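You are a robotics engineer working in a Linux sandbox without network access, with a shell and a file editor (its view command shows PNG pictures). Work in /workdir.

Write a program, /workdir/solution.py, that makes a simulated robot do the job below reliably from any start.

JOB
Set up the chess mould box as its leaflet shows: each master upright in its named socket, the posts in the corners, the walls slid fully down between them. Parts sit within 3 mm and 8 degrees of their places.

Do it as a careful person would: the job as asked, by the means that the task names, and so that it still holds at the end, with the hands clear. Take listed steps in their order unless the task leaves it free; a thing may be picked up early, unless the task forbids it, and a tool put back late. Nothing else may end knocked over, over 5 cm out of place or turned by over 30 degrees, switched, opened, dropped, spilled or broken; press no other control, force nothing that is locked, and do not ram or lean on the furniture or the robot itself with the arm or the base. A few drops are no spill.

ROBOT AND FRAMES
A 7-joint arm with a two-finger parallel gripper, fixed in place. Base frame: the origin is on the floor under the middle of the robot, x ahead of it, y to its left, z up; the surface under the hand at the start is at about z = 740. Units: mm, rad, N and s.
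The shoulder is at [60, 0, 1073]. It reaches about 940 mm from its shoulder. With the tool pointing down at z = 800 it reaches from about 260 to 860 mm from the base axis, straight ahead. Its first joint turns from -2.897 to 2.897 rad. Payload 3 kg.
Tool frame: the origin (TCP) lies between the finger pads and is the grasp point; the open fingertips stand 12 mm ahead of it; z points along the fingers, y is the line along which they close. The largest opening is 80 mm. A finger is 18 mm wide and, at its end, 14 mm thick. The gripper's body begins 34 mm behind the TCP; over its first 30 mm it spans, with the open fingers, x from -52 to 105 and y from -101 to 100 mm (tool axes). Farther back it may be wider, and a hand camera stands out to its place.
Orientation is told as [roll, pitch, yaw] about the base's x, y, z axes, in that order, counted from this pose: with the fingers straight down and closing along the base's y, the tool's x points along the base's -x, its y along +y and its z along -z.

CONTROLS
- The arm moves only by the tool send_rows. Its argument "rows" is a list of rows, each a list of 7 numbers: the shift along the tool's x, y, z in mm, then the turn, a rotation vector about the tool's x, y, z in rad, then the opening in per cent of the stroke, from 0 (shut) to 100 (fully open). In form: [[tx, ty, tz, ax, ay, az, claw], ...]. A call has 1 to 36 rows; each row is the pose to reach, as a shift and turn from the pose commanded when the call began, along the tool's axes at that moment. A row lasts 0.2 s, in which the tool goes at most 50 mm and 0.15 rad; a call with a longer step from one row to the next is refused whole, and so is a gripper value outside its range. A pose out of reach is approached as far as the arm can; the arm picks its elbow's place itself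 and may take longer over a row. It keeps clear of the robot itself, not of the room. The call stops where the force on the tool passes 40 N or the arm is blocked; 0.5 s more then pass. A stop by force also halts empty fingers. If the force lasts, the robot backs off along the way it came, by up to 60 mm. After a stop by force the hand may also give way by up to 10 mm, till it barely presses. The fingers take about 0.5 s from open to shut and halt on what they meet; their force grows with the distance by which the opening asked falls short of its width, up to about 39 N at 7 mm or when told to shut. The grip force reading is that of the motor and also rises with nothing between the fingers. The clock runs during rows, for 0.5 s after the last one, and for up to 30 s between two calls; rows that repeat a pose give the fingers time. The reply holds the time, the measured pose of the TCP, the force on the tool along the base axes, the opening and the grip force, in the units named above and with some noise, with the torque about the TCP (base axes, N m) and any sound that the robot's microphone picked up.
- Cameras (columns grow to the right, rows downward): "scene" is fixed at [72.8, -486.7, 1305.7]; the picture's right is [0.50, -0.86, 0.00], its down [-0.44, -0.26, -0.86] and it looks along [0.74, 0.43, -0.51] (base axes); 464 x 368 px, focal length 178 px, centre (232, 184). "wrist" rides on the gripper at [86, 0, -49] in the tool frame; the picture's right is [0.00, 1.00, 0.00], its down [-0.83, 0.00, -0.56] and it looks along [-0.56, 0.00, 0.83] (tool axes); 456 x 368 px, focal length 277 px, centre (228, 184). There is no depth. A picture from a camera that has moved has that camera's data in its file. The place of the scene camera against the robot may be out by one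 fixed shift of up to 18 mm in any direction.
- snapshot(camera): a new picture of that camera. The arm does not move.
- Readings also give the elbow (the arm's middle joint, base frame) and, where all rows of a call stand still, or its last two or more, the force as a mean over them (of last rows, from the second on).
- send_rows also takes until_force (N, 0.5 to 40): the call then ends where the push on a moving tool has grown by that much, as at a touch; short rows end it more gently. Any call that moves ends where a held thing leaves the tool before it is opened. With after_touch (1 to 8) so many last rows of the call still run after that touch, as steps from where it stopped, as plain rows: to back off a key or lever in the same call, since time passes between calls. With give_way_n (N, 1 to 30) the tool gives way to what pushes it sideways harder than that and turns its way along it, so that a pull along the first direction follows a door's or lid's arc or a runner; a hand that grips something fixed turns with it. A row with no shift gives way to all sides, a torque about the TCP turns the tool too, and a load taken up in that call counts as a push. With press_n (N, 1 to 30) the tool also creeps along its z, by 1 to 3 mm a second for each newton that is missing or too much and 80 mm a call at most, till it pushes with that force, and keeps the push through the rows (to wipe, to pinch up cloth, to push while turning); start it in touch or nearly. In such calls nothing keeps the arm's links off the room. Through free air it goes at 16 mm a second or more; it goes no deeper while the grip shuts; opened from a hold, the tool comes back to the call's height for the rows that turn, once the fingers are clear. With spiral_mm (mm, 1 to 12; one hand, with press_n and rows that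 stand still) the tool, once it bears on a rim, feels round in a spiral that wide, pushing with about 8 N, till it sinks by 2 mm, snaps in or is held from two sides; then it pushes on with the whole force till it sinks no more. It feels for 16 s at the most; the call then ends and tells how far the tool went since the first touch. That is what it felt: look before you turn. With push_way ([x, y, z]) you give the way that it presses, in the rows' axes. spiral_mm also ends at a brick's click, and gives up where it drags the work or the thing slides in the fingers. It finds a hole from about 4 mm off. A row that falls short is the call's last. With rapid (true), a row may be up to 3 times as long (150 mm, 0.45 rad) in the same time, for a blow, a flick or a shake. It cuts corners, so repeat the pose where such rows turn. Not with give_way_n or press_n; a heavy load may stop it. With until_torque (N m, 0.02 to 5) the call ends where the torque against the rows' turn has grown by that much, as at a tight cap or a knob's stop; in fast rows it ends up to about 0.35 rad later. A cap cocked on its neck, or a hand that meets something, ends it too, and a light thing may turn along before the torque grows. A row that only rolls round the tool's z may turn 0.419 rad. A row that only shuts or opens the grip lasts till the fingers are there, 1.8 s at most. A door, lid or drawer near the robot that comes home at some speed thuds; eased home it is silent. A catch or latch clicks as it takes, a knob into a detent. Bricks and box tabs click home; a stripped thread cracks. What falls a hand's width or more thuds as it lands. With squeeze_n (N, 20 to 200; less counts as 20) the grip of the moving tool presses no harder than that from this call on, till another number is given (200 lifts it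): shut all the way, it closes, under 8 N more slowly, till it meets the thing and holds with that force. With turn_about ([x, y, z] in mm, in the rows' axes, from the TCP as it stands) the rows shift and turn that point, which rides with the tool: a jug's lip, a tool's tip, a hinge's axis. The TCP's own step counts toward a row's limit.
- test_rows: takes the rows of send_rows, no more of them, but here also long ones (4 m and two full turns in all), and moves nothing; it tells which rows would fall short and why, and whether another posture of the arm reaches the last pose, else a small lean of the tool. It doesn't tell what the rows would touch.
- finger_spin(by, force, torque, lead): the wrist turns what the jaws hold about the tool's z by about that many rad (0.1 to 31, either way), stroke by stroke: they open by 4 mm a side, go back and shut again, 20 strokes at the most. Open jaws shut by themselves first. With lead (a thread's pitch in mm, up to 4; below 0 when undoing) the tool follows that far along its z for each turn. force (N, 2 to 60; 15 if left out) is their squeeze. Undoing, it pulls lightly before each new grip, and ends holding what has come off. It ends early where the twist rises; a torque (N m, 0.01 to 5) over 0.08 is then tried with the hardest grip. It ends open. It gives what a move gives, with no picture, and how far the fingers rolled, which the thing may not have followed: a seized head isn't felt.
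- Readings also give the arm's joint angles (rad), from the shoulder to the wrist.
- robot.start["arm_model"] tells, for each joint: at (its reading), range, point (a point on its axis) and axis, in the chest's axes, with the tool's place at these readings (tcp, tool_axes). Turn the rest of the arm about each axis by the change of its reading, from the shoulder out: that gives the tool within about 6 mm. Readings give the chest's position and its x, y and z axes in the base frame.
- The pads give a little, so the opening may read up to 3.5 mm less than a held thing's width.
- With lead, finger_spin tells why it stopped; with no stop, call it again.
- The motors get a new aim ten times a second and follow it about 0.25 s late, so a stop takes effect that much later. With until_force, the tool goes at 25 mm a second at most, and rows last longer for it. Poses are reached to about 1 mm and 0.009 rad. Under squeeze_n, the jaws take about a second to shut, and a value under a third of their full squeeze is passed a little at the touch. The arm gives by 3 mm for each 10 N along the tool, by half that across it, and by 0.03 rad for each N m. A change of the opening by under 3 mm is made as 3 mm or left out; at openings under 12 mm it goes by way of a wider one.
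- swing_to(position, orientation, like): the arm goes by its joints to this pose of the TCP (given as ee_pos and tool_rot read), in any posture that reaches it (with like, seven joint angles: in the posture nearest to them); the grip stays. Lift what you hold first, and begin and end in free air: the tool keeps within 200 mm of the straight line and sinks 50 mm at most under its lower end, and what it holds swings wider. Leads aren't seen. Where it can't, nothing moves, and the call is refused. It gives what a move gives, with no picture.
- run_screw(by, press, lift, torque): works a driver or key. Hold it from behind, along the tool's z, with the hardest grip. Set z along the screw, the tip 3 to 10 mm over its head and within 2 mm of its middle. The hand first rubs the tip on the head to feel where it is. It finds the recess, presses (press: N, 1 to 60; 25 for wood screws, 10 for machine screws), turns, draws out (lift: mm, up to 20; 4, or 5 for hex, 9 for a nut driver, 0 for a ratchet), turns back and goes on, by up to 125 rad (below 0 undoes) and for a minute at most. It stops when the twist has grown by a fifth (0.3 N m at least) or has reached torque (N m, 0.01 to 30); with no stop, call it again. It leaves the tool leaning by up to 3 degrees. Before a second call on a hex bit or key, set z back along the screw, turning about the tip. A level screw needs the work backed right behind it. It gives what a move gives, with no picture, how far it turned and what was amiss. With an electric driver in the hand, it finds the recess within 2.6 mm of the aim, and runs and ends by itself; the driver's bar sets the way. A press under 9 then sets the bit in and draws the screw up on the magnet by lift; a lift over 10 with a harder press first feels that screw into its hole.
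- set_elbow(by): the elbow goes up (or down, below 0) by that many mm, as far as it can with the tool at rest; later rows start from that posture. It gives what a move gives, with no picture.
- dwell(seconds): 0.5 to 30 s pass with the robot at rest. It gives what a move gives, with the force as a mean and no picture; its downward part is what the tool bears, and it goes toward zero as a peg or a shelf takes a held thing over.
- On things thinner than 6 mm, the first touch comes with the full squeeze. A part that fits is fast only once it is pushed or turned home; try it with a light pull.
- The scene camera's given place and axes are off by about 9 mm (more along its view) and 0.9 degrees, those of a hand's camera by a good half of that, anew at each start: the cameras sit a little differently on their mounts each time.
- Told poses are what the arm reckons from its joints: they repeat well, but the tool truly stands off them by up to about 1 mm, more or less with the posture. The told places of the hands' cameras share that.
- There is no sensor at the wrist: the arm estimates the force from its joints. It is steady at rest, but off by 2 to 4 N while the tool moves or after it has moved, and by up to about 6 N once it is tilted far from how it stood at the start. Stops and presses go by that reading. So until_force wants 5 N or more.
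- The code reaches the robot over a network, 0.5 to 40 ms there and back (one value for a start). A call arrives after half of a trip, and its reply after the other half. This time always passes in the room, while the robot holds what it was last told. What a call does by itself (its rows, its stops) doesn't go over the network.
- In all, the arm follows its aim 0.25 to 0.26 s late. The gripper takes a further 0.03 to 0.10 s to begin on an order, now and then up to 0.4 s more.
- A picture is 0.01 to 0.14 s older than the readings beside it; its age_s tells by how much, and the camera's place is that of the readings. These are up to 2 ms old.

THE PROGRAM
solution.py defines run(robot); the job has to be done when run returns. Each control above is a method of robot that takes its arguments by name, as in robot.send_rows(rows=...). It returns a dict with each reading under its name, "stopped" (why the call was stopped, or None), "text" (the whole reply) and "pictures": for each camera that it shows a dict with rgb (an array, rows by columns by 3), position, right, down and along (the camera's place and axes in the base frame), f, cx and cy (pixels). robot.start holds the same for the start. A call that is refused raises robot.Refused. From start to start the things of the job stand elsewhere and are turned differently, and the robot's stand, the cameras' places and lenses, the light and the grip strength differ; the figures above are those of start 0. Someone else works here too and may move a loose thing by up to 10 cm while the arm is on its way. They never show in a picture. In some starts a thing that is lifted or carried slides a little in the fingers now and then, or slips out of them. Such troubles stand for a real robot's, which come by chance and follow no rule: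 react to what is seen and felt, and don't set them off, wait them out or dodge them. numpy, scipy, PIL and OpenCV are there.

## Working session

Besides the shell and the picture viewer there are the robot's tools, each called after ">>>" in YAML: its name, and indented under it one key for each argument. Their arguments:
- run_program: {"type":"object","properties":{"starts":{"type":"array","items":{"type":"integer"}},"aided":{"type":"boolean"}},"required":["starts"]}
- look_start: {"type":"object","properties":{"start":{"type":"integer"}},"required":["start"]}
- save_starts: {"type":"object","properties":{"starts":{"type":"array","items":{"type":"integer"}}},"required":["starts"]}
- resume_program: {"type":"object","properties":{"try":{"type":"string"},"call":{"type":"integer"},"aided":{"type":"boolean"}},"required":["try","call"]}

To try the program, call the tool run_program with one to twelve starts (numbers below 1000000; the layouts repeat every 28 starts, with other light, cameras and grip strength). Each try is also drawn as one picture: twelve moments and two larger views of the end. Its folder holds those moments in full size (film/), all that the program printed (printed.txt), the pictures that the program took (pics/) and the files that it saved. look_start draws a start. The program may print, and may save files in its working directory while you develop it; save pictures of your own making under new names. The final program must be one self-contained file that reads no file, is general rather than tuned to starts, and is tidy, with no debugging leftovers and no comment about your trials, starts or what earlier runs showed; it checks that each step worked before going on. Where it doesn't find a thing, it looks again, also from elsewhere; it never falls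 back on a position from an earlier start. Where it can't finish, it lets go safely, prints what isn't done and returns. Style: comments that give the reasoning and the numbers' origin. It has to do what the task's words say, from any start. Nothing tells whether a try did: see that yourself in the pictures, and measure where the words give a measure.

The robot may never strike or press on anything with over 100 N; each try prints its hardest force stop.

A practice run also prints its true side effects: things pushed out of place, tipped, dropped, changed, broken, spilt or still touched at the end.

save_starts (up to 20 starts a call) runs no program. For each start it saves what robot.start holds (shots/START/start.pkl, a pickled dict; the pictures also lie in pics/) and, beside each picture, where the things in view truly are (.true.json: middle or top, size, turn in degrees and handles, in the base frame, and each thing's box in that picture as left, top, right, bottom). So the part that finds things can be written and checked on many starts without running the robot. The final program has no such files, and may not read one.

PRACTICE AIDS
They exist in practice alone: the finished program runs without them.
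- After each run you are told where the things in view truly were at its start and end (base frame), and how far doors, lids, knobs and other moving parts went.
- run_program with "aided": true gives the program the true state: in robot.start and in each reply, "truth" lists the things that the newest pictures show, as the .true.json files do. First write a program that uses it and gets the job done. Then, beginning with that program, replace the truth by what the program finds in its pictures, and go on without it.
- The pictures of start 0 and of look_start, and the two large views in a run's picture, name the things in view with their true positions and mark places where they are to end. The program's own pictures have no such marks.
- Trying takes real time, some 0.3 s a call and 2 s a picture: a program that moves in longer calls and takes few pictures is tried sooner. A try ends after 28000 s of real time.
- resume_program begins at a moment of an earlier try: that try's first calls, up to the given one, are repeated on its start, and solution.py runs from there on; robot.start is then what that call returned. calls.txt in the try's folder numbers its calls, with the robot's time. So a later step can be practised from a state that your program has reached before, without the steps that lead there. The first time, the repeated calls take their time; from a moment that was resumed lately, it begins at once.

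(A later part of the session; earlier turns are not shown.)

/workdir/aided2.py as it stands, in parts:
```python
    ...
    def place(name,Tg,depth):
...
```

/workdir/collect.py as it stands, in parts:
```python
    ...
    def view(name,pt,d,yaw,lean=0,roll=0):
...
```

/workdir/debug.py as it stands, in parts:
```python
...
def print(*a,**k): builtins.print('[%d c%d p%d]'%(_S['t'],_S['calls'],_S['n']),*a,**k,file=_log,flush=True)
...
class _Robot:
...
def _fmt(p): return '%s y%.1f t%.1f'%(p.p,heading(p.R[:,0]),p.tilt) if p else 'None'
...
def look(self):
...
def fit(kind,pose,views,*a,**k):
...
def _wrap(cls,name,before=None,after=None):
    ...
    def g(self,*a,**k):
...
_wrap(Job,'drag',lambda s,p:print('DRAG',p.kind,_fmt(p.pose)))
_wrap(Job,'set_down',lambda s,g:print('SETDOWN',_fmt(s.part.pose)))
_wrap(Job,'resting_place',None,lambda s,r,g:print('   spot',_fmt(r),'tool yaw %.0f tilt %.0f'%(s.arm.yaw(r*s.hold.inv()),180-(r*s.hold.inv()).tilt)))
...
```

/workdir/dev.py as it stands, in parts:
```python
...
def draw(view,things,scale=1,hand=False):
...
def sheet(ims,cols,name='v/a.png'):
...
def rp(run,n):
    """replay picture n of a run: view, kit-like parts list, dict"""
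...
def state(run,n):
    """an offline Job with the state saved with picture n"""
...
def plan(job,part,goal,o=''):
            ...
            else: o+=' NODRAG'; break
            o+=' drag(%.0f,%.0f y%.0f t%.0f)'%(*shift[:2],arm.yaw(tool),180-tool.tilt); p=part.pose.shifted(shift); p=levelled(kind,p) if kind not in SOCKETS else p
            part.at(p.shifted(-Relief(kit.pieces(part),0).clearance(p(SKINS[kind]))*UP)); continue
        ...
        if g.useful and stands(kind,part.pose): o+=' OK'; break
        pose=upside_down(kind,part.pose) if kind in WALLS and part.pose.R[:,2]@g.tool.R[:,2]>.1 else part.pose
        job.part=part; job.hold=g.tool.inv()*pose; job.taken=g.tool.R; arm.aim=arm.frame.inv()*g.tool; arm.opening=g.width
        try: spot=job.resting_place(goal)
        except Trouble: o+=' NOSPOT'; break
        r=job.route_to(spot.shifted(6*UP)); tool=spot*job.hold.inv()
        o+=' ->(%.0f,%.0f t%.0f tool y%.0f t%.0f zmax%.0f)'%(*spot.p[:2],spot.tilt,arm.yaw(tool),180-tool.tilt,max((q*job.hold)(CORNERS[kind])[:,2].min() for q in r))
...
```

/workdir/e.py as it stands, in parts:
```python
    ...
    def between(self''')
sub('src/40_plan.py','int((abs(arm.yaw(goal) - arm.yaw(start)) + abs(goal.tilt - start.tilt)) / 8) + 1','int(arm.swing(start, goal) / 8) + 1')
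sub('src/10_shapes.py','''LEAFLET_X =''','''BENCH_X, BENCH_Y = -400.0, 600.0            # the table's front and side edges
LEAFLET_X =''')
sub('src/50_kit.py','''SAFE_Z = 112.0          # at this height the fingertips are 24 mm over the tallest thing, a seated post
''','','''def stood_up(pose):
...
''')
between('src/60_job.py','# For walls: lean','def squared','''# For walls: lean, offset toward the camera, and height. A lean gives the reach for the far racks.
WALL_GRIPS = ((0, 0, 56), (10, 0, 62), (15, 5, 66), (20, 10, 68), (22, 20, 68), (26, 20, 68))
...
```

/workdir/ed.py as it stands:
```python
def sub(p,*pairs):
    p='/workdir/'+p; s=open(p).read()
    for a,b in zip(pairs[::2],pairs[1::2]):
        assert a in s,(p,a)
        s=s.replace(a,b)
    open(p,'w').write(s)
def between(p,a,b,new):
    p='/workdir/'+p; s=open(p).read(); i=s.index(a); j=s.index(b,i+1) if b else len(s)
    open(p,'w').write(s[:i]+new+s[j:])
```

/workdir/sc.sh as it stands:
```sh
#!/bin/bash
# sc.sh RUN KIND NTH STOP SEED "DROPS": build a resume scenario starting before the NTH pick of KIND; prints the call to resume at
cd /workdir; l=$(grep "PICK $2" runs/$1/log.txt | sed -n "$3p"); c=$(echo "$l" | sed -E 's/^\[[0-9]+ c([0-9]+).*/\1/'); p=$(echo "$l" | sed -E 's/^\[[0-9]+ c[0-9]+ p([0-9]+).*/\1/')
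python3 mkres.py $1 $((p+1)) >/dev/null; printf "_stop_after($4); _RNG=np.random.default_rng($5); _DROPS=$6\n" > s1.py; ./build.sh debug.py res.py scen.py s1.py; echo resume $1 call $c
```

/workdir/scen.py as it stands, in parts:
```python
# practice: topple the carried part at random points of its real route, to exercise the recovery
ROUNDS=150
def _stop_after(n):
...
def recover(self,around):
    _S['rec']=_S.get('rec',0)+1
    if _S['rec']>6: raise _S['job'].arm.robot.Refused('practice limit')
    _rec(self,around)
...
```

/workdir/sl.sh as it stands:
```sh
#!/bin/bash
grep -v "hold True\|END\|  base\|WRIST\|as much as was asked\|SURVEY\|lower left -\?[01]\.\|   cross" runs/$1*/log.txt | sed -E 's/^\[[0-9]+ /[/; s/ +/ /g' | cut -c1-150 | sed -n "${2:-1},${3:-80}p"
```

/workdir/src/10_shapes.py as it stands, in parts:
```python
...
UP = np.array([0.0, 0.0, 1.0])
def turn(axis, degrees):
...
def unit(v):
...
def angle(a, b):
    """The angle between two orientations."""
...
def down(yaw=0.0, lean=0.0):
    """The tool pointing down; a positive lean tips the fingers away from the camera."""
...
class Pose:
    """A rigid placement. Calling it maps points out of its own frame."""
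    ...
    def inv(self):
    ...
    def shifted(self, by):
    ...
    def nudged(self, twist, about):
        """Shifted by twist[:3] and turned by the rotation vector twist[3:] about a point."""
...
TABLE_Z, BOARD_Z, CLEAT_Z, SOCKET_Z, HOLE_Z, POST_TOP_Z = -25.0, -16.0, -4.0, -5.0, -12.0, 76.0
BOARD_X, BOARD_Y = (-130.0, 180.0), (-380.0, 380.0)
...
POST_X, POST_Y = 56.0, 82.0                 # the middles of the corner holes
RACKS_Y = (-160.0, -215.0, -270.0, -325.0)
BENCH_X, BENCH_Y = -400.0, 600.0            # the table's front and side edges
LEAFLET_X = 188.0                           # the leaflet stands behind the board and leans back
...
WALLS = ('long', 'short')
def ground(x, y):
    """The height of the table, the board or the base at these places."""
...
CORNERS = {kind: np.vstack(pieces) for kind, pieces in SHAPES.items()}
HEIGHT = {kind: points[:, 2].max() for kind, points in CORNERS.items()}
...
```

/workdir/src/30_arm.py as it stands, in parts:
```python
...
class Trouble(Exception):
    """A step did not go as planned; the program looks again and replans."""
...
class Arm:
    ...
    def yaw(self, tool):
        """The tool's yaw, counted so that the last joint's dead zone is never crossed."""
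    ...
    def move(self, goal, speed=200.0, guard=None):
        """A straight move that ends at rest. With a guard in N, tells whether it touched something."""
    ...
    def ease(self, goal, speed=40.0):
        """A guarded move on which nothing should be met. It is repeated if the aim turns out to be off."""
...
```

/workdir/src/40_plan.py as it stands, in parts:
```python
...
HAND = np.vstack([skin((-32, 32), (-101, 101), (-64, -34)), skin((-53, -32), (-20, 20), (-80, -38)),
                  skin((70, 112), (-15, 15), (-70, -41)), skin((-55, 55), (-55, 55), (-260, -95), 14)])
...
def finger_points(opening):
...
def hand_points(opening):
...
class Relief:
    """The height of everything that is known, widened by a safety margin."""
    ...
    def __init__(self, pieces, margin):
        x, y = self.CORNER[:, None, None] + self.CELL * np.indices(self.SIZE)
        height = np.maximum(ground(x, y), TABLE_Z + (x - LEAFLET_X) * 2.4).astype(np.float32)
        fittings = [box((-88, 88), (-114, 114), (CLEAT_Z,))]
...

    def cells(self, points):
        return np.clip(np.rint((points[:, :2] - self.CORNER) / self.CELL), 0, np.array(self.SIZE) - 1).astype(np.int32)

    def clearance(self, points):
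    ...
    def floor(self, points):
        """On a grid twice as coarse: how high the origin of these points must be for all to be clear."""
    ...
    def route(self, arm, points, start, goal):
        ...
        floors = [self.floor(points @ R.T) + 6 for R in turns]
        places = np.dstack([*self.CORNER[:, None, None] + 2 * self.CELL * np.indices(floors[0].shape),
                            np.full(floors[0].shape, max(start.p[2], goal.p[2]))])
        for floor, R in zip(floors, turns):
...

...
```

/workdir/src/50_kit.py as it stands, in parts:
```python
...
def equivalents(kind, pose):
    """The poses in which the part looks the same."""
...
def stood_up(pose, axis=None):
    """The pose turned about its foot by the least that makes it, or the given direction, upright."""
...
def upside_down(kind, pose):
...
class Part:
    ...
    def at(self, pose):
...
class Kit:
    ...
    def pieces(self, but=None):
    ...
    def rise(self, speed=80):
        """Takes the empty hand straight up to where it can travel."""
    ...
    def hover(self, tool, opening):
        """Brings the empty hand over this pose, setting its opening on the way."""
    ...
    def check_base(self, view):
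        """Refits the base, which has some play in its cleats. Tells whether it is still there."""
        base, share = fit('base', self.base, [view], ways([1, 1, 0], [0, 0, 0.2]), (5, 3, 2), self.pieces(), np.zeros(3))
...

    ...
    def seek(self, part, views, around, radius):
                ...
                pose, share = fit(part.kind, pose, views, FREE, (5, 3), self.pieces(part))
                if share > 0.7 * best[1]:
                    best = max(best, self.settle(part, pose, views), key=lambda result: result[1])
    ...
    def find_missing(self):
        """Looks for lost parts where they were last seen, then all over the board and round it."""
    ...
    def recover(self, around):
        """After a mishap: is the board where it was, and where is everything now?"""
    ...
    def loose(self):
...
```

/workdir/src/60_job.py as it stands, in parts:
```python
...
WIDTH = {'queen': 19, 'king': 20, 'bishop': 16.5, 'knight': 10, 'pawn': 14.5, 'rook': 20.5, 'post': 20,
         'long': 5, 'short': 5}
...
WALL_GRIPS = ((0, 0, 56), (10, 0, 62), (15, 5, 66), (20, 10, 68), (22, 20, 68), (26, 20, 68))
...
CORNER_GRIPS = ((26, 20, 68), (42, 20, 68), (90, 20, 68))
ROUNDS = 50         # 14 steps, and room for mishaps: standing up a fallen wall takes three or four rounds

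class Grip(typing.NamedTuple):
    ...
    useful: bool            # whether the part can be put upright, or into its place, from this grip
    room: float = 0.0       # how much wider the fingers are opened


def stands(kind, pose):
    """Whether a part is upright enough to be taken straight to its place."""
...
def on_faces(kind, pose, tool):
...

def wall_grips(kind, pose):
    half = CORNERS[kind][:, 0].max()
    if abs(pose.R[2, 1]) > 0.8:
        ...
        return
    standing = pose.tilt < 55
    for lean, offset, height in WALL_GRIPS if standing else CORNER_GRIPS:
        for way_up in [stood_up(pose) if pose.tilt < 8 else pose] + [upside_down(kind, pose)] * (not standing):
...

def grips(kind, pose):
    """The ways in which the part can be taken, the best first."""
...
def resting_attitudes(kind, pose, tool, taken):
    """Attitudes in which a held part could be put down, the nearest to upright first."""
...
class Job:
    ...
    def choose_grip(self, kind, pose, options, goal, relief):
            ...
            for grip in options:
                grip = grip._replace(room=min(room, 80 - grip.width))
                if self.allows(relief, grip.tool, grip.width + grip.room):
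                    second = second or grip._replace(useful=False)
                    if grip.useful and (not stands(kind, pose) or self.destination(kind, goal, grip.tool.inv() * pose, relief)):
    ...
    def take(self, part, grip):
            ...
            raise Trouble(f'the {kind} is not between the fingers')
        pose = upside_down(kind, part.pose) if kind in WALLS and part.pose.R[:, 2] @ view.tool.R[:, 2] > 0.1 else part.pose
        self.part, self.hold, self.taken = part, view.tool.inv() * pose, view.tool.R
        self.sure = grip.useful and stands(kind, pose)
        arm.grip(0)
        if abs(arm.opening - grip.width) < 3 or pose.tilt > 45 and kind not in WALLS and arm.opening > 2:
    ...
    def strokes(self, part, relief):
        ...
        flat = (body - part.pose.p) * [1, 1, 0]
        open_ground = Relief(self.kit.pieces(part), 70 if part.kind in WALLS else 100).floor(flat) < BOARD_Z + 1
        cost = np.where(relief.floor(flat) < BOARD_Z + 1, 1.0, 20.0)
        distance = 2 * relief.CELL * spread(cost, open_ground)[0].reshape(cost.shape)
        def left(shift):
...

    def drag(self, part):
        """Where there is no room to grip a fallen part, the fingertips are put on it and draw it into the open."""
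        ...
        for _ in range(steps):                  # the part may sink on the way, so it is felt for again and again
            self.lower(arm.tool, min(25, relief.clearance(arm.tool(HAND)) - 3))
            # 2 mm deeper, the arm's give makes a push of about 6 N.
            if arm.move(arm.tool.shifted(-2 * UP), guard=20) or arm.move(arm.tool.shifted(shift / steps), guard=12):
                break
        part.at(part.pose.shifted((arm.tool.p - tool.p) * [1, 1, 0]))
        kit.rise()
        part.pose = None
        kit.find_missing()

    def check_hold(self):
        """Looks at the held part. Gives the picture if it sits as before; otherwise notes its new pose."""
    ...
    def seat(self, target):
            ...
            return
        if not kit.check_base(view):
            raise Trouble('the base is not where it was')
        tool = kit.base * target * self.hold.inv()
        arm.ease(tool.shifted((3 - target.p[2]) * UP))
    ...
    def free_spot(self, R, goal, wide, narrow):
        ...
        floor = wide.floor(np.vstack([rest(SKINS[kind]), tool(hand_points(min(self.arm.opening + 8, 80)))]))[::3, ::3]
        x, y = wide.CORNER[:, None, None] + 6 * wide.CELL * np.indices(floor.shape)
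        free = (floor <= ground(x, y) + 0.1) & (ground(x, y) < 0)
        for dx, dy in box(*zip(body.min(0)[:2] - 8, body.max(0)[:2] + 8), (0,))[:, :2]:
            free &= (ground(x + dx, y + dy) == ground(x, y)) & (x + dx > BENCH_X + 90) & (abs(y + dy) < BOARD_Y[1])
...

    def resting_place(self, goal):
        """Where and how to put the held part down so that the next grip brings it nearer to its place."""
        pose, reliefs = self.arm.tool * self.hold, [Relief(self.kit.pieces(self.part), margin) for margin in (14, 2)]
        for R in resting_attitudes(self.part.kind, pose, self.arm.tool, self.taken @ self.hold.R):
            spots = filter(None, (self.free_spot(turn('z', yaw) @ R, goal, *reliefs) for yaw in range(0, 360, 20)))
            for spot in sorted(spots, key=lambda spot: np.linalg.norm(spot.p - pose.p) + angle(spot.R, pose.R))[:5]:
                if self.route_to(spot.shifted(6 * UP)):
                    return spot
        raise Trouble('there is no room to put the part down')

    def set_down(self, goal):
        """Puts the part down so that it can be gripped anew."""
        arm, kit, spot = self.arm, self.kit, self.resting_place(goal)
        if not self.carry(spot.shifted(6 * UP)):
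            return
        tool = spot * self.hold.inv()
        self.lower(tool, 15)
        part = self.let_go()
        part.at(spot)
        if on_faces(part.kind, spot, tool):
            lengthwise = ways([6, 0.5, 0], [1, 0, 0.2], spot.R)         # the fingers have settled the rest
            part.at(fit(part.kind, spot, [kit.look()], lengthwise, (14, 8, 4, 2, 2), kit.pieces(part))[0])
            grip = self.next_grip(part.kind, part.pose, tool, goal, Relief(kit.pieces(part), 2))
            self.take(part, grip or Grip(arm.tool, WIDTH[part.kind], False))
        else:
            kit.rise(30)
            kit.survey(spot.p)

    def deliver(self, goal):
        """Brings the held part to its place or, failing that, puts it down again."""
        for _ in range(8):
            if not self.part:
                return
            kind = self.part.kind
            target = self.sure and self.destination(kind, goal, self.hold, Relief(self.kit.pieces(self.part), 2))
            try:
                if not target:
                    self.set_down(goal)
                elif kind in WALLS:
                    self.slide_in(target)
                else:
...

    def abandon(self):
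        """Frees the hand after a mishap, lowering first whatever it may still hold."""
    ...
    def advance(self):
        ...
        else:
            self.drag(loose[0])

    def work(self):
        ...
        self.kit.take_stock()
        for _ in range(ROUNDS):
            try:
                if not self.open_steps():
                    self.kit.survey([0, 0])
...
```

```bash
cd /workdir && cp -r src src_024 && python3 - <<'E'
from ed import *
J='src/60_job.py'
sub(J,"ROUNDS = 50         # 14 steps, and room for mishaps: standing up a fallen wall takes three or four rounds",
 "PATIENCE = 12       # rounds without progress before giving up; a fallen wall takes up to four to stand up",
 """    room: float = 0.0       # how much wider the fingers are opened
""","""    room: float = 0.0       # how much wider the fingers are opened
    then: Pose = None       # where the open fingers go before they shut, which pushes a leaning wall upright
""",
"""def wall_grips(kind, pose):
""",'''def righted(kind, pose):
    """A wall turned about its lowest edge until its faces are vertical."""
    swing = Rotation.align_vectors([unit(pose.R[:, 1] * [1, 1, 0])], [pose.R[:, 1]])[0]
    return pose.nudged([0, 0, 0, *swing.as_rotvec()], min(pose(CORNERS[kind]), key=lambda corner: corner[2]))


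def wall_grips(kind, pose):
''')
between(J,"    standing = pose.tilt < 55\n","def grips(kind",'''    upright, slope = righted(kind, pose), abs(np.tan(np.arcsin(pose.R[2, 1])))
    standing = upright.tilt < 45
    for lean, offset, height in WALL_GRIPS if standing else CORNER_GRIPS:
        for way_up in [stood_up(pose) if pose.tilt < 8 else upright] + [upside_down(kind, upright)] * (not standing):
            for side in equivalents(kind, way_up):
                # 47 mm from the wall's end, the camera sees that end's whole height.
                tool = side * Pose([47 - offset - half, 0, height], down(0, lean))
                if tool.tilt > 100 and slope < 0.14:
                    yield Grip(tool, WIDTH[kind], lean < 90)
                elif tool.tilt > 100:           # some 25 mm of the slanting wall come between the fingers
                    yield Grip(Pose((pose * upright.inv())(tool.p), tool.R), WIDTH[kind], lean < 90, 50 * slope, tool)


''')
sub(J,"""                grip = grip._replace(room=min(room, 80 - grip.width))
                if self.allows(relief, grip.tool, grip.width + grip.room):
""","""                grip = grip._replace(room=min(grip.room + room, 80 - grip.width))
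                if all(self.allows(relief, tool, grip.width + grip.room) for tool in (grip.tool, grip.then) if tool):
""",
"""        pose = upside_down(kind, part.pose) if kind in WALLS and part.pose.R[:, 2] @ view.tool.R[:, 2] > 0.1 else part.pose
        self.part, self.hold, self.taken = part, view.tool.inv() * pose, view.tool.R
        self.sure = grip.useful and stands(kind, pose)
""","""        tool, pose, self.sure = view.tool, part.pose, grip.useful and stands(kind, part.pose)
        if grip.then:
            arm.ease(grip.then)
            tool, pose = arm.tool, righted(kind, pose)
        if kind in WALLS and pose.R[:, 2] @ tool.R[:, 2] > 0.1:
            pose = upside_down(kind, pose)
        self.part, self.hold, self.taken = part, tool.inv() * pose, tool.R
""",
# drag
"""            self.lower(arm.tool, min(25, relief.clearance(arm.tool(HAND)) - 3))
            # 2 mm deeper, the arm's give makes a push of about 6 N.
            if arm.move(arm.tool.shifted(-2 * UP), guard=20) or arm.move(arm.tool.shifted(shift / steps), guard=12):
                break
        part.at(part.pose.shifted((arm.tool.p - tool.p) * [1, 1, 0]))
        kit.rise()
        part.pose = None
        kit.find_missing()
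""","""            room = min(relief.clearance(arm.tool.shifted(share * shift / steps)(hand_points(0))) for share in (0, 0.5, 1))
            if not arm.move(arm.tool.shifted(-np.clip(room - 1, 0, 12) * UP), 15, guard=7):
                break
            # 2 mm deeper, the arm's give makes a push of about 6 N.
            if arm.move(arm.tool.shifted(-2 * UP), guard=20) or arm.move(arm.tool.shifted(shift / steps), guard=12):
                break
        part.at(part.pose.shifted((arm.tool.p - tool.p) * [1, 1, 0]))
        part.pose = None
        kit.recover(part.last_seen)
""",
"""        open_ground = Relief(self.kit.pieces(part), 70 if part.kind in WALLS else 100).floor(flat) < BOARD_Z + 1
""","""        x, y = relief.grid(2)
        open_ground = Relief(self.kit.pieces(part), 70 if part.kind in WALLS else 100).floor(flat) < BOARD_Z + 1
        open_ground &= (x < HANDY_X) & (abs(y) < BOARD_Y[1] - 50)
""",
"""        x, y = wide.CORNER[:, None, None] + 6 * wide.CELL * np.indices(floor.shape)
        free = (floor <= ground(x, y) + 0.1) & (ground(x, y) < 0)
""","""        x, y = wide.grid(6)
        free = (floor <= ground(x, y) + 0.1) & (ground(x, y) < 0) & (x < HANDY_X)
""",
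"""        if not kit.check_base(view):
            raise Trouble('the base is not where it was')
""","""        kit.check_base(view)
""",
"PATIENCE = 12 ","HANDY_X = 60        # a part that falls farther back than this may be out of the leaning hand's reach\nPATIENCE = 12 ",
)
between(J,"    def resting_place(self, goal):","    def abandon(self):",'''    def resting_place(self, goal):
        """Where and how to put the held part down so that the next grip brings it nearer to its place."""
        pose, reliefs = self.arm.tool * self.hold, [Relief(self.kit.pieces(self.part), margin) for margin in (14, 2)]
        for R in resting_attitudes(self.part.kind, pose, self.arm.tool, self.taken @ self.hold.R):
            spots = filter(None, (self.free_spot(turn('z', yaw) @ R, goal, *reliefs) for yaw in range(0, 360, 20)))
            for spot in sorted(spots, key=lambda spot: np.linalg.norm(spot.p - pose.p) + angle(spot.R, pose.R))[:5]:
                if self.route_to(spot.shifted(6 * UP)):
                    return spot
        raise Trouble('there is no room to put the part down')

    def leaning_place(self, goal):
        """A wall that is held by its edges can only be stood on its end, where it would topple as the fingers open.
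        So it is leant against a post. Gives its pose there, and the one in which it is first stood down."""
        kind, relief = self.part.kind, Relief(self.kit.pieces(self.part), 2)
        pose, tool = self.arm.tool * self.hold, self.arm.tool
        front = pose.R[:, 1] * -np.sign(pose.R[:, 1] @ tool.R[:, 2])
        top = pose.R[:, 0] * np.sign(pose.R[:, 0] @ tool.R[:, 0])
        for a, b in itertools.product((-1, 1), (1, -1)):
            # At 17 degrees its foot is clear of the cleats, and even a short wall reaches the post's top.
            foot = np.array([a * POST_X, b * (POST_Y + 10 + (POST_TOP_Z - BOARD_Z) * np.tan(np.radians(17))), BOARD_Z])
            R = Rotation.align_vectors([UP, [0, b, 0]], [top, front])[0].as_matrix() @ pose.R
            on_end = Pose(foot + CORNERS[kind][:, 0].max() * UP + [0, 2.5 * b, 0] - HEIGHT[kind] / 2 * R[:, 2], R)
            leaning, clear = (on_end.nudged([0, 0, 0, b * np.radians(lean), 0, 0], foot) for lean in (17, 9))
            if (self.allows(relief, leaning * self.hold.inv(), 80) and self.route_to(clear.shifted(6 * UP))
                    and self.choose_grip(kind, leaning, list(grips(kind, leaning)), goal, relief)):
                return leaning, clear
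        raise Trouble('there is no room to lean the wall on a post')

    def set_down(self, goal, keep):
        """Puts the part down so that it can be gripped anew. With `keep`, a wall is gripped again at once."""
        arm, kit = self.arm, self.kit
        spot, first = self.leaning_place(goal) if arm.opening > 70 else [self.resting_place(goal)] * 2
        if not self.carry(first.shifted(6 * UP)):
            return
        tool = spot * self.hold.inv()
        if first is not spot:
            arm.ease(first.shifted(3 * UP) * self.hold.inv())
            arm.move(tool.shifted(3 * UP), 15, guard=7)
        self.lower(arm.tool if first is not spot else tool, 15)
        part = self.let_go()
        part.at(spot)
        if keep and on_faces(part.kind, spot, tool):
            lengthwise = ways([6, 0.5, 0], [1, 0, 0.2], spot.R)         # the fingers have settled the rest
            part.at(fit(part.kind, spot, [kit.look()], lengthwise, (14, 8, 4, 2, 2), kit.pieces(part))[0])
            grip = self.next_grip(part.kind, part.pose, tool, goal, Relief(kit.pieces(part), 2))
            self.take(part, grip or Grip(arm.tool, WIDTH[part.kind], False))
        else:
            kit.rise(30)
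            kit.recover(spot.p)

    def deliver(self, goal):
        """Brings the held part to its place or, failing that, puts it down again."""
        troubles = 0
        for _ in range(8):
            if not self.part:
                return
            kind = self.part.kind
            target = self.sure and self.destination(kind, goal, self.hold, Relief(self.kit.pieces(self.part), 2))
            try:
                if not target:
                    self.set_down(goal, keep=troubles < 2)      # after that, the whole board needs a fresh look
                elif kind in WALLS:
                    self.slide_in(target)
                else:
                    self.seat(target)
            except Trouble as trouble:
                troubles += 1
                if isinstance(trouble, Dropped) or not self.part or troubles > 3:
                    raise
                print(f'{trouble}; putting the {kind} down')
                self.sure = False
                self.check_hold()
        if self.part:
            raise Trouble('the part could not be put down in a good place')

''')
sub(J,"""        for _ in range(ROUNDS):
            try:
""","""        left = []
        while left.count(len(self.open_steps())) < PATIENCE:
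            left.append(len(self.open_steps()))
            try:
""")
P='src/40_plan.py'
sub(P,"        x, y = self.CORNER[:, None, None] + self.CELL * np.indices(self.SIZE)\n","        x, y = self.grid(1)\n",
"    def cells(self, points):","""    def grid(self, step):
        return self.CORNER[:, None, None] + self.CELL * np.indices(self.SIZE)[:, ::step, ::step]

    def cells(self, points):""",
"""np.dstack([*self.CORNER[:, None, None] + 2 * self.CELL * np.indices(floors[0].shape),
                            np.full(floors[0].shape, max(start.p[2], goal.p[2]))])""","np.dstack([*self.grid(2), np.full(floors[0].shape, max(start.p[2], goal.p[2]))])")
K='src/50_kit.py'
sub(K,"                if share > 0.7 * best[1]:","                if share > 0.7 * best[1] and pose.p[0] < LEAFLET_X + 10:      # not one printed on the leaflet",
'''        """Refits the base, which has some play in its cleats. Tells whether it is still there."""''',
'''        """Refits the base, which has some play in its cleats. Tells whether the picture shows it clearly there."""''')
sub('src/10_shapes.py',"BENCH_X, BENCH_Y = -400.0, 600.0            # the table's front and side edges","BENCH_X = -400.0                            # the table's front edge")
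sub('scen.py',"ROUNDS=150","PATIENCE=25")
sub('debug.py',"_wrap(Job,'set_down',lambda s,g:","_wrap(Job,'leaning_place',None,lambda s,r,g:print('   lean',_fmt(r[0]),'tool yaw %.0f tilt %.0f'%(s.arm.yaw(r[0]*s.hold.inv()),180-(r[0]*s.hold.inv()).tilt)))\n_wrap(Job,'set_down',lambda s,g,keep:")
sub('dev.py',"""        pose=upside_down(kind,part.pose) if kind in WALLS and part.pose.R[:,2]@g.tool.R[:,2]>.1 else part.pose
""","""        pose=part.pose
        if g.then: pose=righted(kind,pose); g=g._replace(tool=g.then); o+='R'
        if kind in WALLS and pose.R[:,2]@g.tool.R[:,2]>.1: pose=upside_down(kind,pose)
""","try: spot=job.resting_place(goal)","try: spot,first=job.leaning_place(goal) if g.width>70 else [job.resting_place(goal)]*2","r=job.route_to(spot.shifted(6*UP))","r=job.route_to(first.shifted(6*UP))")
E
nproc; (for i in 1 2 3 4; do timeout 500 python3 t4.py $i 5 long short > /tmp/t4_$i.txt 2>&1 & done; wait); cat /tmp/t4_[1-4].txt | cut -c1-330
```

```text
2
13 long (-98,-334,-13): grip(y-47 t15) ->(-95,100 t90 tool y90 t58 zmax64) grip(y0 t0!)R ->(-120,128 t90 tool y20 t0 zmax2) grip(y20 t48) ->(-168,128 t0 tool y80 t42 zmax57) grip(y80 t0) OK 30s
4 long (-113,-345,-13): grip(y-53 t15) ->(-95,100 t90 tool y90 t58 zmax44) grip(y0 t48)R ->(-168,104 t0 tool y80 t42 zmax59) grip(y80 t10) OK 27s
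1 short (-86,182,-13): grip(y5 t0) ->(-17,108 t90 tool y90 t73 zmax54) grip(y180 t0!)R ->(-12,140 t90 tool y140 t0 zmax2) grip(y140 t64) ->(-24,164 t0 tool y160 t26 zmax14) grip(y160 t10) OK 25s
0 long (-124,-294,-13): grip(y-82 t15) ->(-95,100 t90 tool y90 t58 zmax65) grip(y0 t48)R ->(-168,104 t0 tool y80 t42 zmax59) grip(y80 t10) OK 21s
2 long (149,38,-13): NODRAG 1s
21 short (-78,197,-13): grip(y-5 t0) ->(-17,108 t90 tool y90 t73 zmax54) grip(y180 t0!)R ->(-12,140 t90 tool y140 t0 zmax2) grip(y140 t64) ->(-24,164 t0 tool y160 t26 zmax14) grip(y160 t10) OK 27s
0 long (-129,-275,-13): grip(y-107 t15) ->(-95,100 t90 tool y90 t58 zmax44) grip(y0 t48)R ->(-168,104 t0 tool y80 t42 zmax59) grip(y80 t10) OK 28s
2 long (-120,-297,-13): grip(y-86 t15) ->(-95,100 t90 tool y90 t58 zmax65) grip(y0 t0!)R ->(-120,128 t90 tool y20 t0 zmax2) grip(y20 t48) ->(-168,128 t0 tool y80 t42 zmax57) grip(y80 t0) OK 29s
2 long (-7,185,-13): grip(y187 t0) ->(-95,100 t90 tool y90 t73 zmax55) grip(y0 t0!)R ->(-120,128 t90 tool y20 t0 zmax2) grip(y20 t48) ->(-168,128 t0 tool y80 t42 zmax57) grip(y80 t0) OK 28s
13 short (-68,166,-13): grip(y-12 t0) ->(-17,108 t90 tool y90 t73 zmax54) grip(y180 t0!)R ->(-12,140 t90 tool y120 t0 zmax2) grip(y120 t64) ->(-24,164 t0 tool y160 t26 zmax16) grip(y160 t10) OK 27s
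4 long (-116,-339,-13): grip(y-47 t15) ->(-95,100 t90 tool y90 t58 zmax44) grip(y0 t48)R ->(-168,104 t0 tool y80 t42 zmax59) grip(y80 t10) OK 27s
2 short (-99,-187,-13): grip(y-10 t15) ->(-95,108 t90 tool y90 t58 zmax43) grip(y0 t0!)R ->(-120,128 t90 tool y20 t0 zmax2) grip(y20 t48) ->(-180,128 t0 tool y60 t42 zmax19) grip(y60 t0) OK 20s
4 long (-97,-349,-13): grip(y-40 t15) ->(-95,100 t90 tool y90 t58 zmax44) grip(y0 t48)R ->(-168,104 t0 tool y80 t42 zmax59) grip(y80 t10) OK 13s
22 long (-116,-297,-13): grip(y130 t15) ->(-17,100 t90 tool y90 t58 zmax90) grip(y180 t0!)R ->(-12,140 t90 tool y140 t0 zmax2) grip(y140 t64) ->(-48,176 t0 tool y160 t26 zmax60) grip(y160 t10) OK 23s
13 short (-103,-178,-13): drag(-68,-18 y0 t0) grip(y-35 t15) ->(-95,108 t90 tool y90 t58 zmax19) grip(y0 t0!)R ->(-120,128 t90 tool y20 t0 zmax2) grip(y20 t48) ->(-180,128 t0 tool y60 t42 zmax19) grip(y60 t0) OK 29s
2 long (72,178,-13): grip(y-15 t15) ->(-17,100 t90 tool y90 t58 zmax109) grip(y180 t0!)R ->(-12,140 t90 tool y140 t0 zmax2) grip(y140 t48) ->(-48,248 t0 tool y140 t42 zmax56) grip(y140 t0) OK 24s
3 short (-75,169,-13): drag(-16,58 y60 t0) grip(y189 t15) ->(-95,108 t90 tool y90 t58 zmax28) grip(y0 t0!)R ->(-96,140 t90 tool y0 t0 zmax2) grip(y0 t48) ->(-96,212 t0 tool y80 t42 zmax15) grip(y80 t0) OK 25s
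2 long (58,181,-13): grip(y-1 t15) ->(-17,100 t90 tool y90 t58 zmax110) grip(y180 t0!)R ->(-12,140 t90 tool y140 t0 zmax2) grip(y140 t48) ->(-48,248 t0 tool y140 t42 zmax56) grip(y140 t0) OK 13s
```

```bash
cd /workdir && ./sc.sh 018_start14 long 1 14 1 "{'long':[.15,.6],'short':[.3,45]}"
```

```text
resume 018_start14 call 321
```

>>> resume_program:
  try: "018_start14"
  call: 321
  aided: true

```text
start 14: the program ran to its end; ended at 742 s after 124 calls; force stops 0; side effects: none; picture: runs/025_start14/film.png
truly, at the start (base frame, mm): blue bishop master middle [660.0, 90.0, 775.0], turned -90.0 degrees; white king master middle [662.0, 142.0, 782.0], turned 71.0 degrees; red queen master middle [651.0, 12.0, 779.0], turned -64.0 degrees; green rook master middle [585.0, 90.0, 771.0], turned -90.0 degrees; grey pawn master middle [585.0, 25.0, 768.0], turned -90.0 degrees; yellow knight master middle [585.0, 155.0, 774.0], turned -90.0 degrees; slotted corner post middle [745.0, 15.0, 793.0], turned -90.0 degrees; slotted corner post middle [745.0, 70.0, 793.0], turned -90.0 degrees; slotted corner post middle [745.0, 125.0, 793.0], turned -90.0 degrees; slotted corner post middle [745.0, 180.0, 793.0], turned -90.0 degrees; long mould wall middle [660.0, -460.0, 788.0], turned 0.0 degrees; long mould wall middle [660.0, -405.0, 788.0], turned 0.0 degrees; short mould wall middle [660.0, -350.0, 788.0], turned 0.0 degrees; short mould wall middle [660.0, -295.0, 788.0], turned 0.0 degrees
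truly, at the end (base frame, mm): blue bishop master middle [682.0, -89.0, 786.0], turned -125.0 degrees; white king master middle [682.0, -135.0, 793.0], turned 92.0 degrees; red queen master middle [682.0, -181.0, 790.0], turned -59.0 degrees; green rook master middle [638.0, -89.0, 782.0], turned -91.0 degrees; grey pawn master middle [638.0, -135.0, 779.0], turned -92.0 degrees; yellow knight master middle [639.0, -181.0, 785.0], turned -90.0 degrees; slotted corner post middle [716.0, -217.0, 797.0], turned 0.0 degrees; slotted corner post middle [715.0, -53.0, 797.0], turned 180.0 degrees; slotted corner post middle [603.0, -217.0, 797.0], turned -180.0 degrees; slotted corner post middle [603.0, -53.0, 797.0], turned -90.0 degrees; long mould wall middle [760.0, -318.0, 755.0], turned -96.0 degrees; long mould wall middle [485.0, -362.0, 742.0], turned -93.0 degrees; short mould wall middle [658.0, -350.0, 788.0], turned 0.0 degrees; short mould wall middle [660.0, -295.0, 788.0], turned 0.0 degrees; chess mould parts board middle [685.0, -135.0, 750.0], turned -90.0 degrees; mould base middle [659.0, -135.0, 757.0], turned -90.0 degrees
```

```bash
cd /workdir && ./sl.sh 025
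```

```text
[c0 p0] PICK long [ 0.8 -270.8 -16. ] y-0.0 t0.8
[c7 p3] gripped 4.8 yaw -0 tilt 0 q0.87 d[-2.1 0.2 -0. ] (true-est [ 2.1 0.2 -0. ] y0 t0)
[c17 p3] SCENARIO drop long 0.15 [-133.4 -227.7 -9.9] y-90.0 t9.0
[c20 p3] harness; looking again
[c30 p7] seek long [-136.3 -230. -22.5] y-92.9 t90.0 (true-est [ 1. 1. -0.6] y0 t90)
[c30 p7] PICK long [ 0.5 -325.1 -16. ] y0.0 t0.5
[c37 p10] gripped 4.8 yaw 0 tilt 0 q0.77 d[-1.1 -0.2 0. ] (true-est [ 1.5 0.4 -0. ] y0 t0)
[c52 p10] SCENARIO drop long 0.6 [ 108.1 -165.2 -7.9] y-90.1 t9.0
[c55 p10] harness; looking again
[c65 p14] seek long [ 134. -170. -5.9] y-97.8 t87.2 (true-est [ 1.2 0.5 -1. ] y0 t89)
[c65 p14] DRAG long [ 134. -170. -5.9] y-97.8 t87.2
[c75 p17] seek long [ 134.4 -170.2 -5.8] y-97.8 t88.1 (true-est [ 0.8 0.7 -0.4] y0 t89)
[c75 p17] DRAG long [ 134.4 -170.2 -5.8] y-97.8 t88.1
[c85 p20] seek long [ 134.2 -169.3 -12.3] y-97.3 t78.2 (true-est [ 0.3 1.3 -0.6] y0 t79)
[c85 p20] DRAG long [ 134.2 -169.3 -12.3] y-97.3 t78.2
[c95 p23] seek long [ 135.1 -169.6 -14.2] y-97.2 t76.1 (true-est [ 0.1 1.5 -0.2] y0 t76)
[c95 p23] DRAG long [ 135.1 -169.6 -14.2] y-97.2 t76.1
[c105 p26] seek long [ 135.4 -169.7 -14.5] y83.1 t76.0 (true-est [-0.2 0.8 0.2] y179 t76)
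[c105 p26] DRAG long [ 135.4 -169.7 -14.5] y83.1 t76.0
[c115 p29] seek long [ 135.8 -169.4 -14.8] y83.1 t76.2 (true-est [-0.6 0.5 0.6] y-179 t76)
[c115 p29] DRAG long [ 135.8 -169.4 -14.8] y83.1 t76.2
[c123 p29] giving up: practice limit
[c124 p29] not done: long, long, short, short
[c124 p29] real 194 s, cpu 17 s
```

```bash
cd /workdir && grep -A12 "DRAG" runs/025_start14/log.txt | head -24 | cut -c1-200; sed -n '386,396p' runs/025_start14/calls.txt | cut -c1-200; cat > /tmp/a.py <<'E'
from dev import *
for n in (14,17,20):
    job=state('025',n+1) ; part=[p for p in job.kit.loose() if p.kind=='long']
    print([ (p.pose.p,p.pose.tilt) for p in part])
    part=min(part,key=lambda p:np.linalg.norm(p.pose.p))
    rel=Relief(job.kit.pieces(part),2)
    for shift,tool in itertools.product(job.strokes(part,rel),job.touches(part,rel)):
        if all(job.allows(rel,tool.shifted(s*shift),0) for s in np.linspace(1,0,17)): break
    print(shift,tool.p,job.arm.yaw(tool),tool.tilt,rel.clearance(tool(hand_points(0))))
v,parts,d=rp('025',14); v2,p2,_=rp('025',15); v3,_,_=rp('025',20)
sheet([draw(x,[(k,p) for k,p in p2 if p and k=='long']) for x in (v,v2,v3)],3)
E
PYTHONPATH=. python3 /tmp/a.py
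```

```text
[611 c65 p14] DRAG long [ 134.  -170.    -5.9] y-97.8 t87.2
[629 c71 p15]    base q0.81 d[ 0.2 -0.   0. ] [-0.5 -0.1  0. ] y-0.1 t0.0
[629 c71 p15] SURVEY [ 134. -170.   -6.]
[634 c75 p17]    seek long [ 134.4 -170.2   -5.8] y-97.8 t88.1  (true-est [ 0.8  0.7 -0.4] y0 t89)
[634 c75 p17] DRAG long [ 134.4 -170.2   -5.8] y-97.8 t88.1
[650 c81 p18]    base q0.80 d[-0.1 -0.3  0. ] [-0.6 -0.3  0. ] y-0.1 t0.0
[650 c81 p18] SURVEY [ 135. -170.   -6.]
[655 c85 p20]    seek long [ 134.2 -169.3  -12.3] y-97.3 t78.2  (true-est [ 0.3  1.3 -0.6] y0 t79)
[655 c85 p20] DRAG long [ 134.2 -169.3  -12.3] y-97.3 t78.2
[672 c91 p21]    base q0.80 d[-0.1 -0.2  0. ] [-0.7 -0.5  0. ] y-0.1 t0.0
[672 c91 p21] SURVEY [ 134. -169.  -12.]
[677 c95 p23]    seek long [ 135.1 -169.6  -14.2] y-97.2 t76.1  (true-est [ 0.1  1.5 -0.2] y0 t76)
[677 c95 p23] DRAG long [ 135.1 -169.6  -14.2] y-97.2 t76.1
[693 c101 p24]    base q0.78 d[-0.1  0.1  0. ] [-0.8 -0.4  0. ] y-0.1 t0.0
[693 c101 p24] SURVEY [ 135. -169.  -14.]
[699 c105 p26]    seek long [ 135.4 -169.7  -14.5] y83.1 t76.0  (true-est [-0.2  0.8  0.2] y179 t76)
[699 c105 p26] DRAG long [ 135.4 -169.7  -14.5] y83.1 t76.0
[715 c111 p27]    base q0.78 d[0.3 0.1 0. ] [-0.5 -0.3  0. ] y-0.0 t0.0
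[715 c111 p27] SURVEY [ 136. -170.  -15.]
[721 c115 p29]    seek long [ 135.8 -169.4  -14.8] y83.1 t76.2  (true-est [-0.6  0.5  0.6] y-179 t76)
[721 c115 p29] DRAG long [ 135.8 -169.4  -14.8] y83.1 t76.2
[732 c118 p29]       stop: stopped in row 6: the force on the tool changed by as much as was asked; th [0.1, -1.1, 0.9] 0.0
[736 c121 p29]       stop: stopped in row 4: the force on the tool changed by as much as was asked; th [-0.6, 0.4, 3.5] 0.0
[739 c123 p29] giving up: practice limit
386 611.7 s snapshot
387 617.9 s send_rows
388 622.4 s send_rows
389 624.3 s send_rows
390 626.6 s send_rows
391 629.0 s send_rows
392 629.0 s snapshot
393 631.2 s send_rows
394 631.2 s snapshot
395 634.4 s send_rows
396 634.4 s snapshotTraceback (most recent call last):
  File "/tmp/a.py", line 1, in <module>
    from dev import *
  File "/workdir/dev.py", line 2, in <module>
    for _f in sorted(glob.glob('/workdir/src/[1-8]*.py')): exec(compile(open(_f).read(),_f,'exec'))
                                                           ~~~~^^^^^^^^^^^^^^^^^^^^^^^^^^^^^^^^^^^^
  File "/workdir/src/10_shapes.py", line 15, in <module>
    import cv2
ModuleNotFoundError: No module named 'cv2'
```

View /workdir/v/a.png

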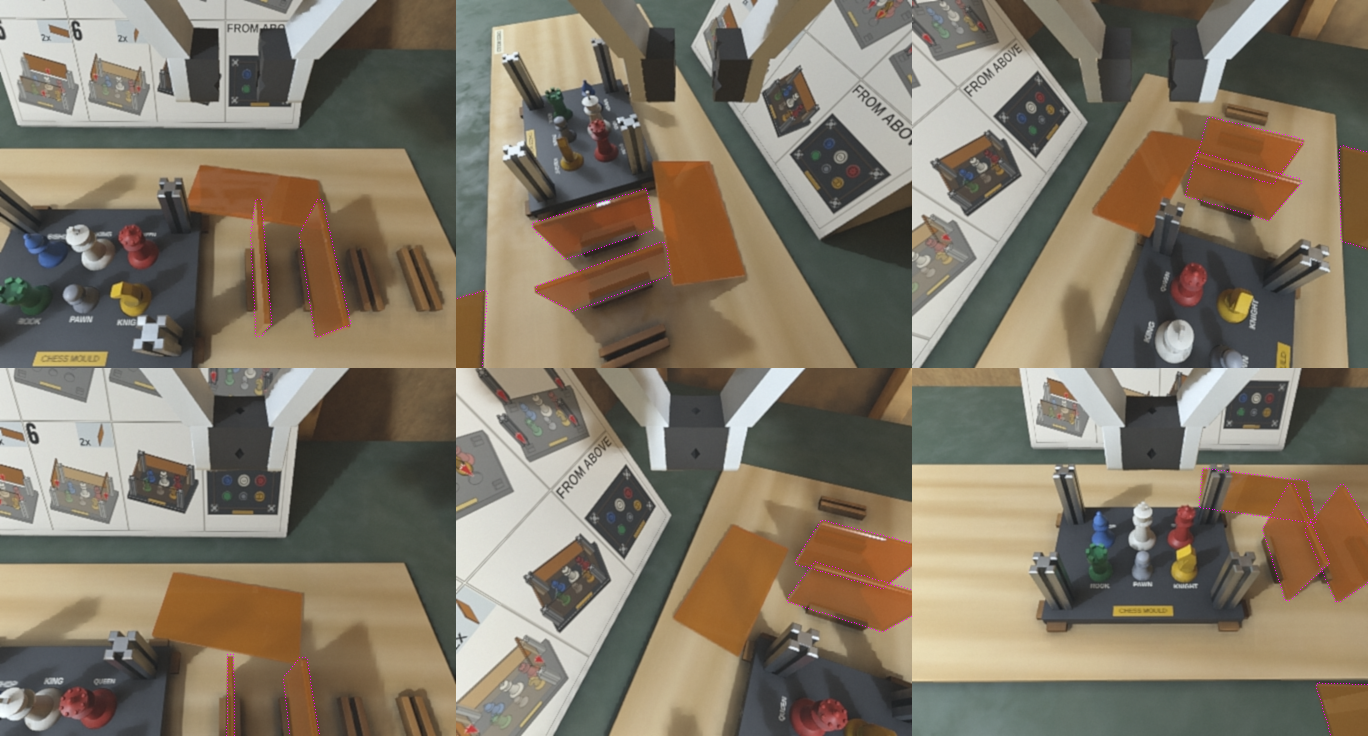

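```bash
cd /workdir && cp /tmp/a.py ta.py && python3 ta.py
```

```text
[(array([-136.31, -229.97,  -22.5 ]), np.float64(90.0))]
[-48.3   12.94   0.  ] [-175.26 -228.01   -8.  ] 0.0 180.0 5.0000000000000036
[(array([-136.31, -229.97,  -22.5 ]), np.float64(90.0))]
[-48.3   12.94   0.  ] [-175.26 -228.01   -8.  ] 0.0 180.0 5.0000000000000036
[(array([-136.31, -229.97,  -22.5 ]), np.float64(90.0))]
[-48.3   12.94   0.  ] [-175.26 -228.01   -8.  ] 0.0 180.0 5.0000000000000036
```

View /workdir/v/a.png

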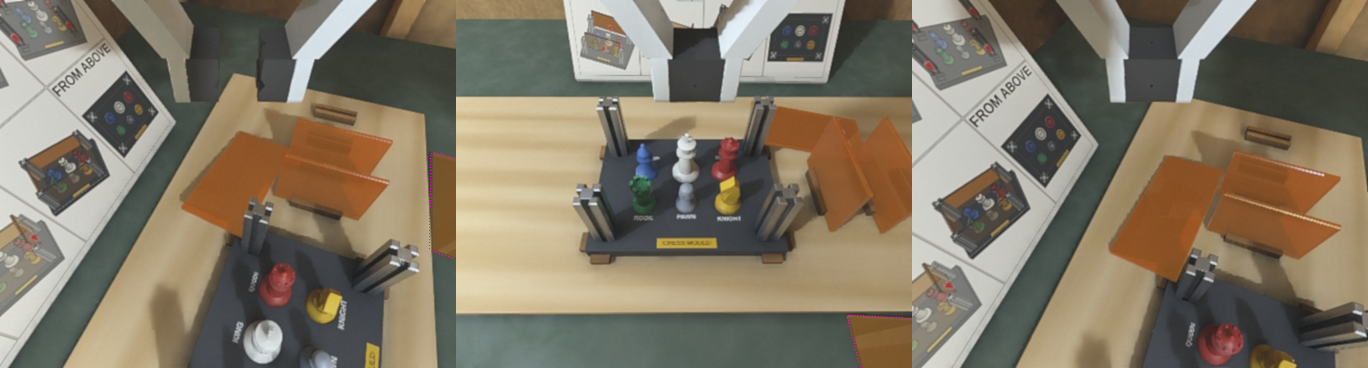

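```bash
cd /workdir && python3 - <<'E'
from ed import *
J='src/60_job.py'
between(J,"    def drag(self, part):","    def check_hold(self):",'''    def plan_drag(self, part, relief):
        """A shift and the fingers' pose for it, with room for the hand even if the part gives way; or None."""
        touches = [(tool, relief.clearance(tool(finger_points(0)))) for tool in self.touches(part, relief)
                   if all(angle(tool.R, R) > 20 for R in part.failed[1:])]
        for shift, (tool, sink) in itertools.product(self.strokes(part, relief), touches):
            way = (tool.shifted(share * shift) for share in np.linspace(1, 0, 17))
            if all(self.allows(relief, pose, 0) and relief.clearance(pose(HAND)) > sink for pose in way):
                return shift, tool
        return None

    def drag(self, part):
        """Where there is no room to grip a fallen part, the fingertips are put on it and draw it into the open."""
        arm, kit, relief = self.arm, self.kit, Relief(self.kit.pieces(part), 2)
        steep = part.kind in WALLS and abs(part.pose.R[2, 1]) < 0.8     # fingers would slide down it and wedge
        plan = not steep and self.plan_drag(part, relief)
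        part.failed.append(plan[1].R if plan else np.eye(3))
        if not plan:
            raise Trouble(f'there is no way to grip the {part.kind}')
        (shift, tool), middle = plan, part.pose([0, 0, HEIGHT[part.kind] / 2])
        kit.hover(tool, 0)
        arm.ease(tool.shifted(5 * UP))
        steps = int(np.linalg.norm(shift) / 30) + 1
        for _ in range(steps):                  # the part may sink on the way, so it is felt for again and again
            room = min(relief.clearance(arm.tool.shifted(share * shift / steps)(hand_points(0))) for share in (0, 0.5, 1))
            if not arm.move(arm.tool.shifted(-np.clip(room, 0, 30) * UP), 15, guard=7):
                break
            # 2 mm deeper, the arm's give makes a push of about 6 N.
            if arm.move(arm.tool.shifted(-2 * UP), guard=20) or arm.move(arm.tool.shifted(shift / steps), guard=12):
                break
        part.at(part.pose.shifted((arm.tool.p - tool.p) * [1, 1, 0]))
        part.pose = None
        kit.recover(part.last_seen)
        if part.pose and np.linalg.norm(part.pose([0, 0, HEIGHT[part.kind] / 2]) - middle) > 15:
            part.failed.clear()

''')
sub(J,"            self.drag(loose[0])","            self.drag(min(loose, key=lambda part: len(part.failed)))")
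between('dev.py',"            for shift,tool in itertools.product(job.strokes","            o+=' drag(","""            pl=job.plan_drag(part,rel)
            if not pl: o+=' NODRAG'; break
            shift,tool=pl
""")
E
./sc.sh 018_start14 long 1 14 1 "{'long':[.15,.6],'short':[.3,45]}"; sed -i "s/_S\['rec'\]>6/_S['rec']>14/" scen.py;  ./sc.sh 018_start14 long 1 14 1 "{'long':[.15,.6],'short':[.3,45]}"
```

```text
resume 018_start14 call 321
resume 018_start14 call 321
```

>>> resume_program:
  try: "018_start14"
  call: 321
  aided: true

```text
start 14: the program ran to its end; ended at 1088 s after 330 calls; force stops 1, the hardest at 40 N; side effects: none; picture: runs/026_start14/film.png
truly, at the start (base frame, mm): blue bishop master middle [660.0, 90.0, 775.0], turned -90.0 degrees; white king master middle [662.0, 142.0, 782.0], turned 71.0 degrees; red queen master middle [651.0, 12.0, 779.0], turned -64.0 degrees; green rook master middle [585.0, 90.0, 771.0], turned -90.0 degrees; grey pawn master middle [585.0, 25.0, 768.0], turned -90.0 degrees; yellow knight master middle [585.0, 155.0, 774.0], turned -90.0 degrees; slotted corner post middle [745.0, 15.0, 793.0], turned -90.0 degrees; slotted corner post middle [745.0, 70.0, 793.0], turned -90.0 degrees; slotted corner post middle [745.0, 125.0, 793.0], turned -90.0 degrees; slotted corner post middle [745.0, 180.0, 793.0], turned -90.0 degrees; long mould wall middle [660.0, -460.0, 788.0], turned 0.0 degrees; long mould wall middle [660.0, -405.0, 788.0], turned 0.0 degrees; short mould wall middle [660.0, -350.0, 788.0], turned 0.0 degrees; short mould wall middle [660.0, -295.0, 788.0], turned 0.0 degrees
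truly, at the end (base frame, mm): blue bishop master middle [682.0, -89.0, 786.0], turned -125.0 degrees; white king master middle [682.0, -135.0, 793.0], turned 92.0 degrees; red queen master middle [682.0, -181.0, 790.0], turned -59.0 degrees; green rook master middle [638.0, -89.0, 782.0], turned -91.0 degrees; grey pawn master middle [638.0, -135.0, 779.0], turned -92.0 degrees; yellow knight master middle [639.0, -181.0, 785.0], turned -90.0 degrees; slotted corner post middle [715.0, -217.0, 797.0], turned 0.0 degrees; slotted corner post middle [715.0, -53.0, 797.0], turned -180.0 degrees; slotted corner post middle [603.0, -217.0, 797.0], turned -180.0 degrees; slotted corner post middle [603.0, -52.0, 797.0], turned -90.0 degrees; long mould wall middle [761.0, -317.0, 755.0], turned -97.0 degrees; long mould wall middle [716.0, -135.0, 804.0], turned -90.0 degrees; short mould wall middle [658.0, -350.0, 788.0], turned 0.0 degrees; short mould wall middle [660.0, -295.0, 788.0], turned 0.0 degrees
```

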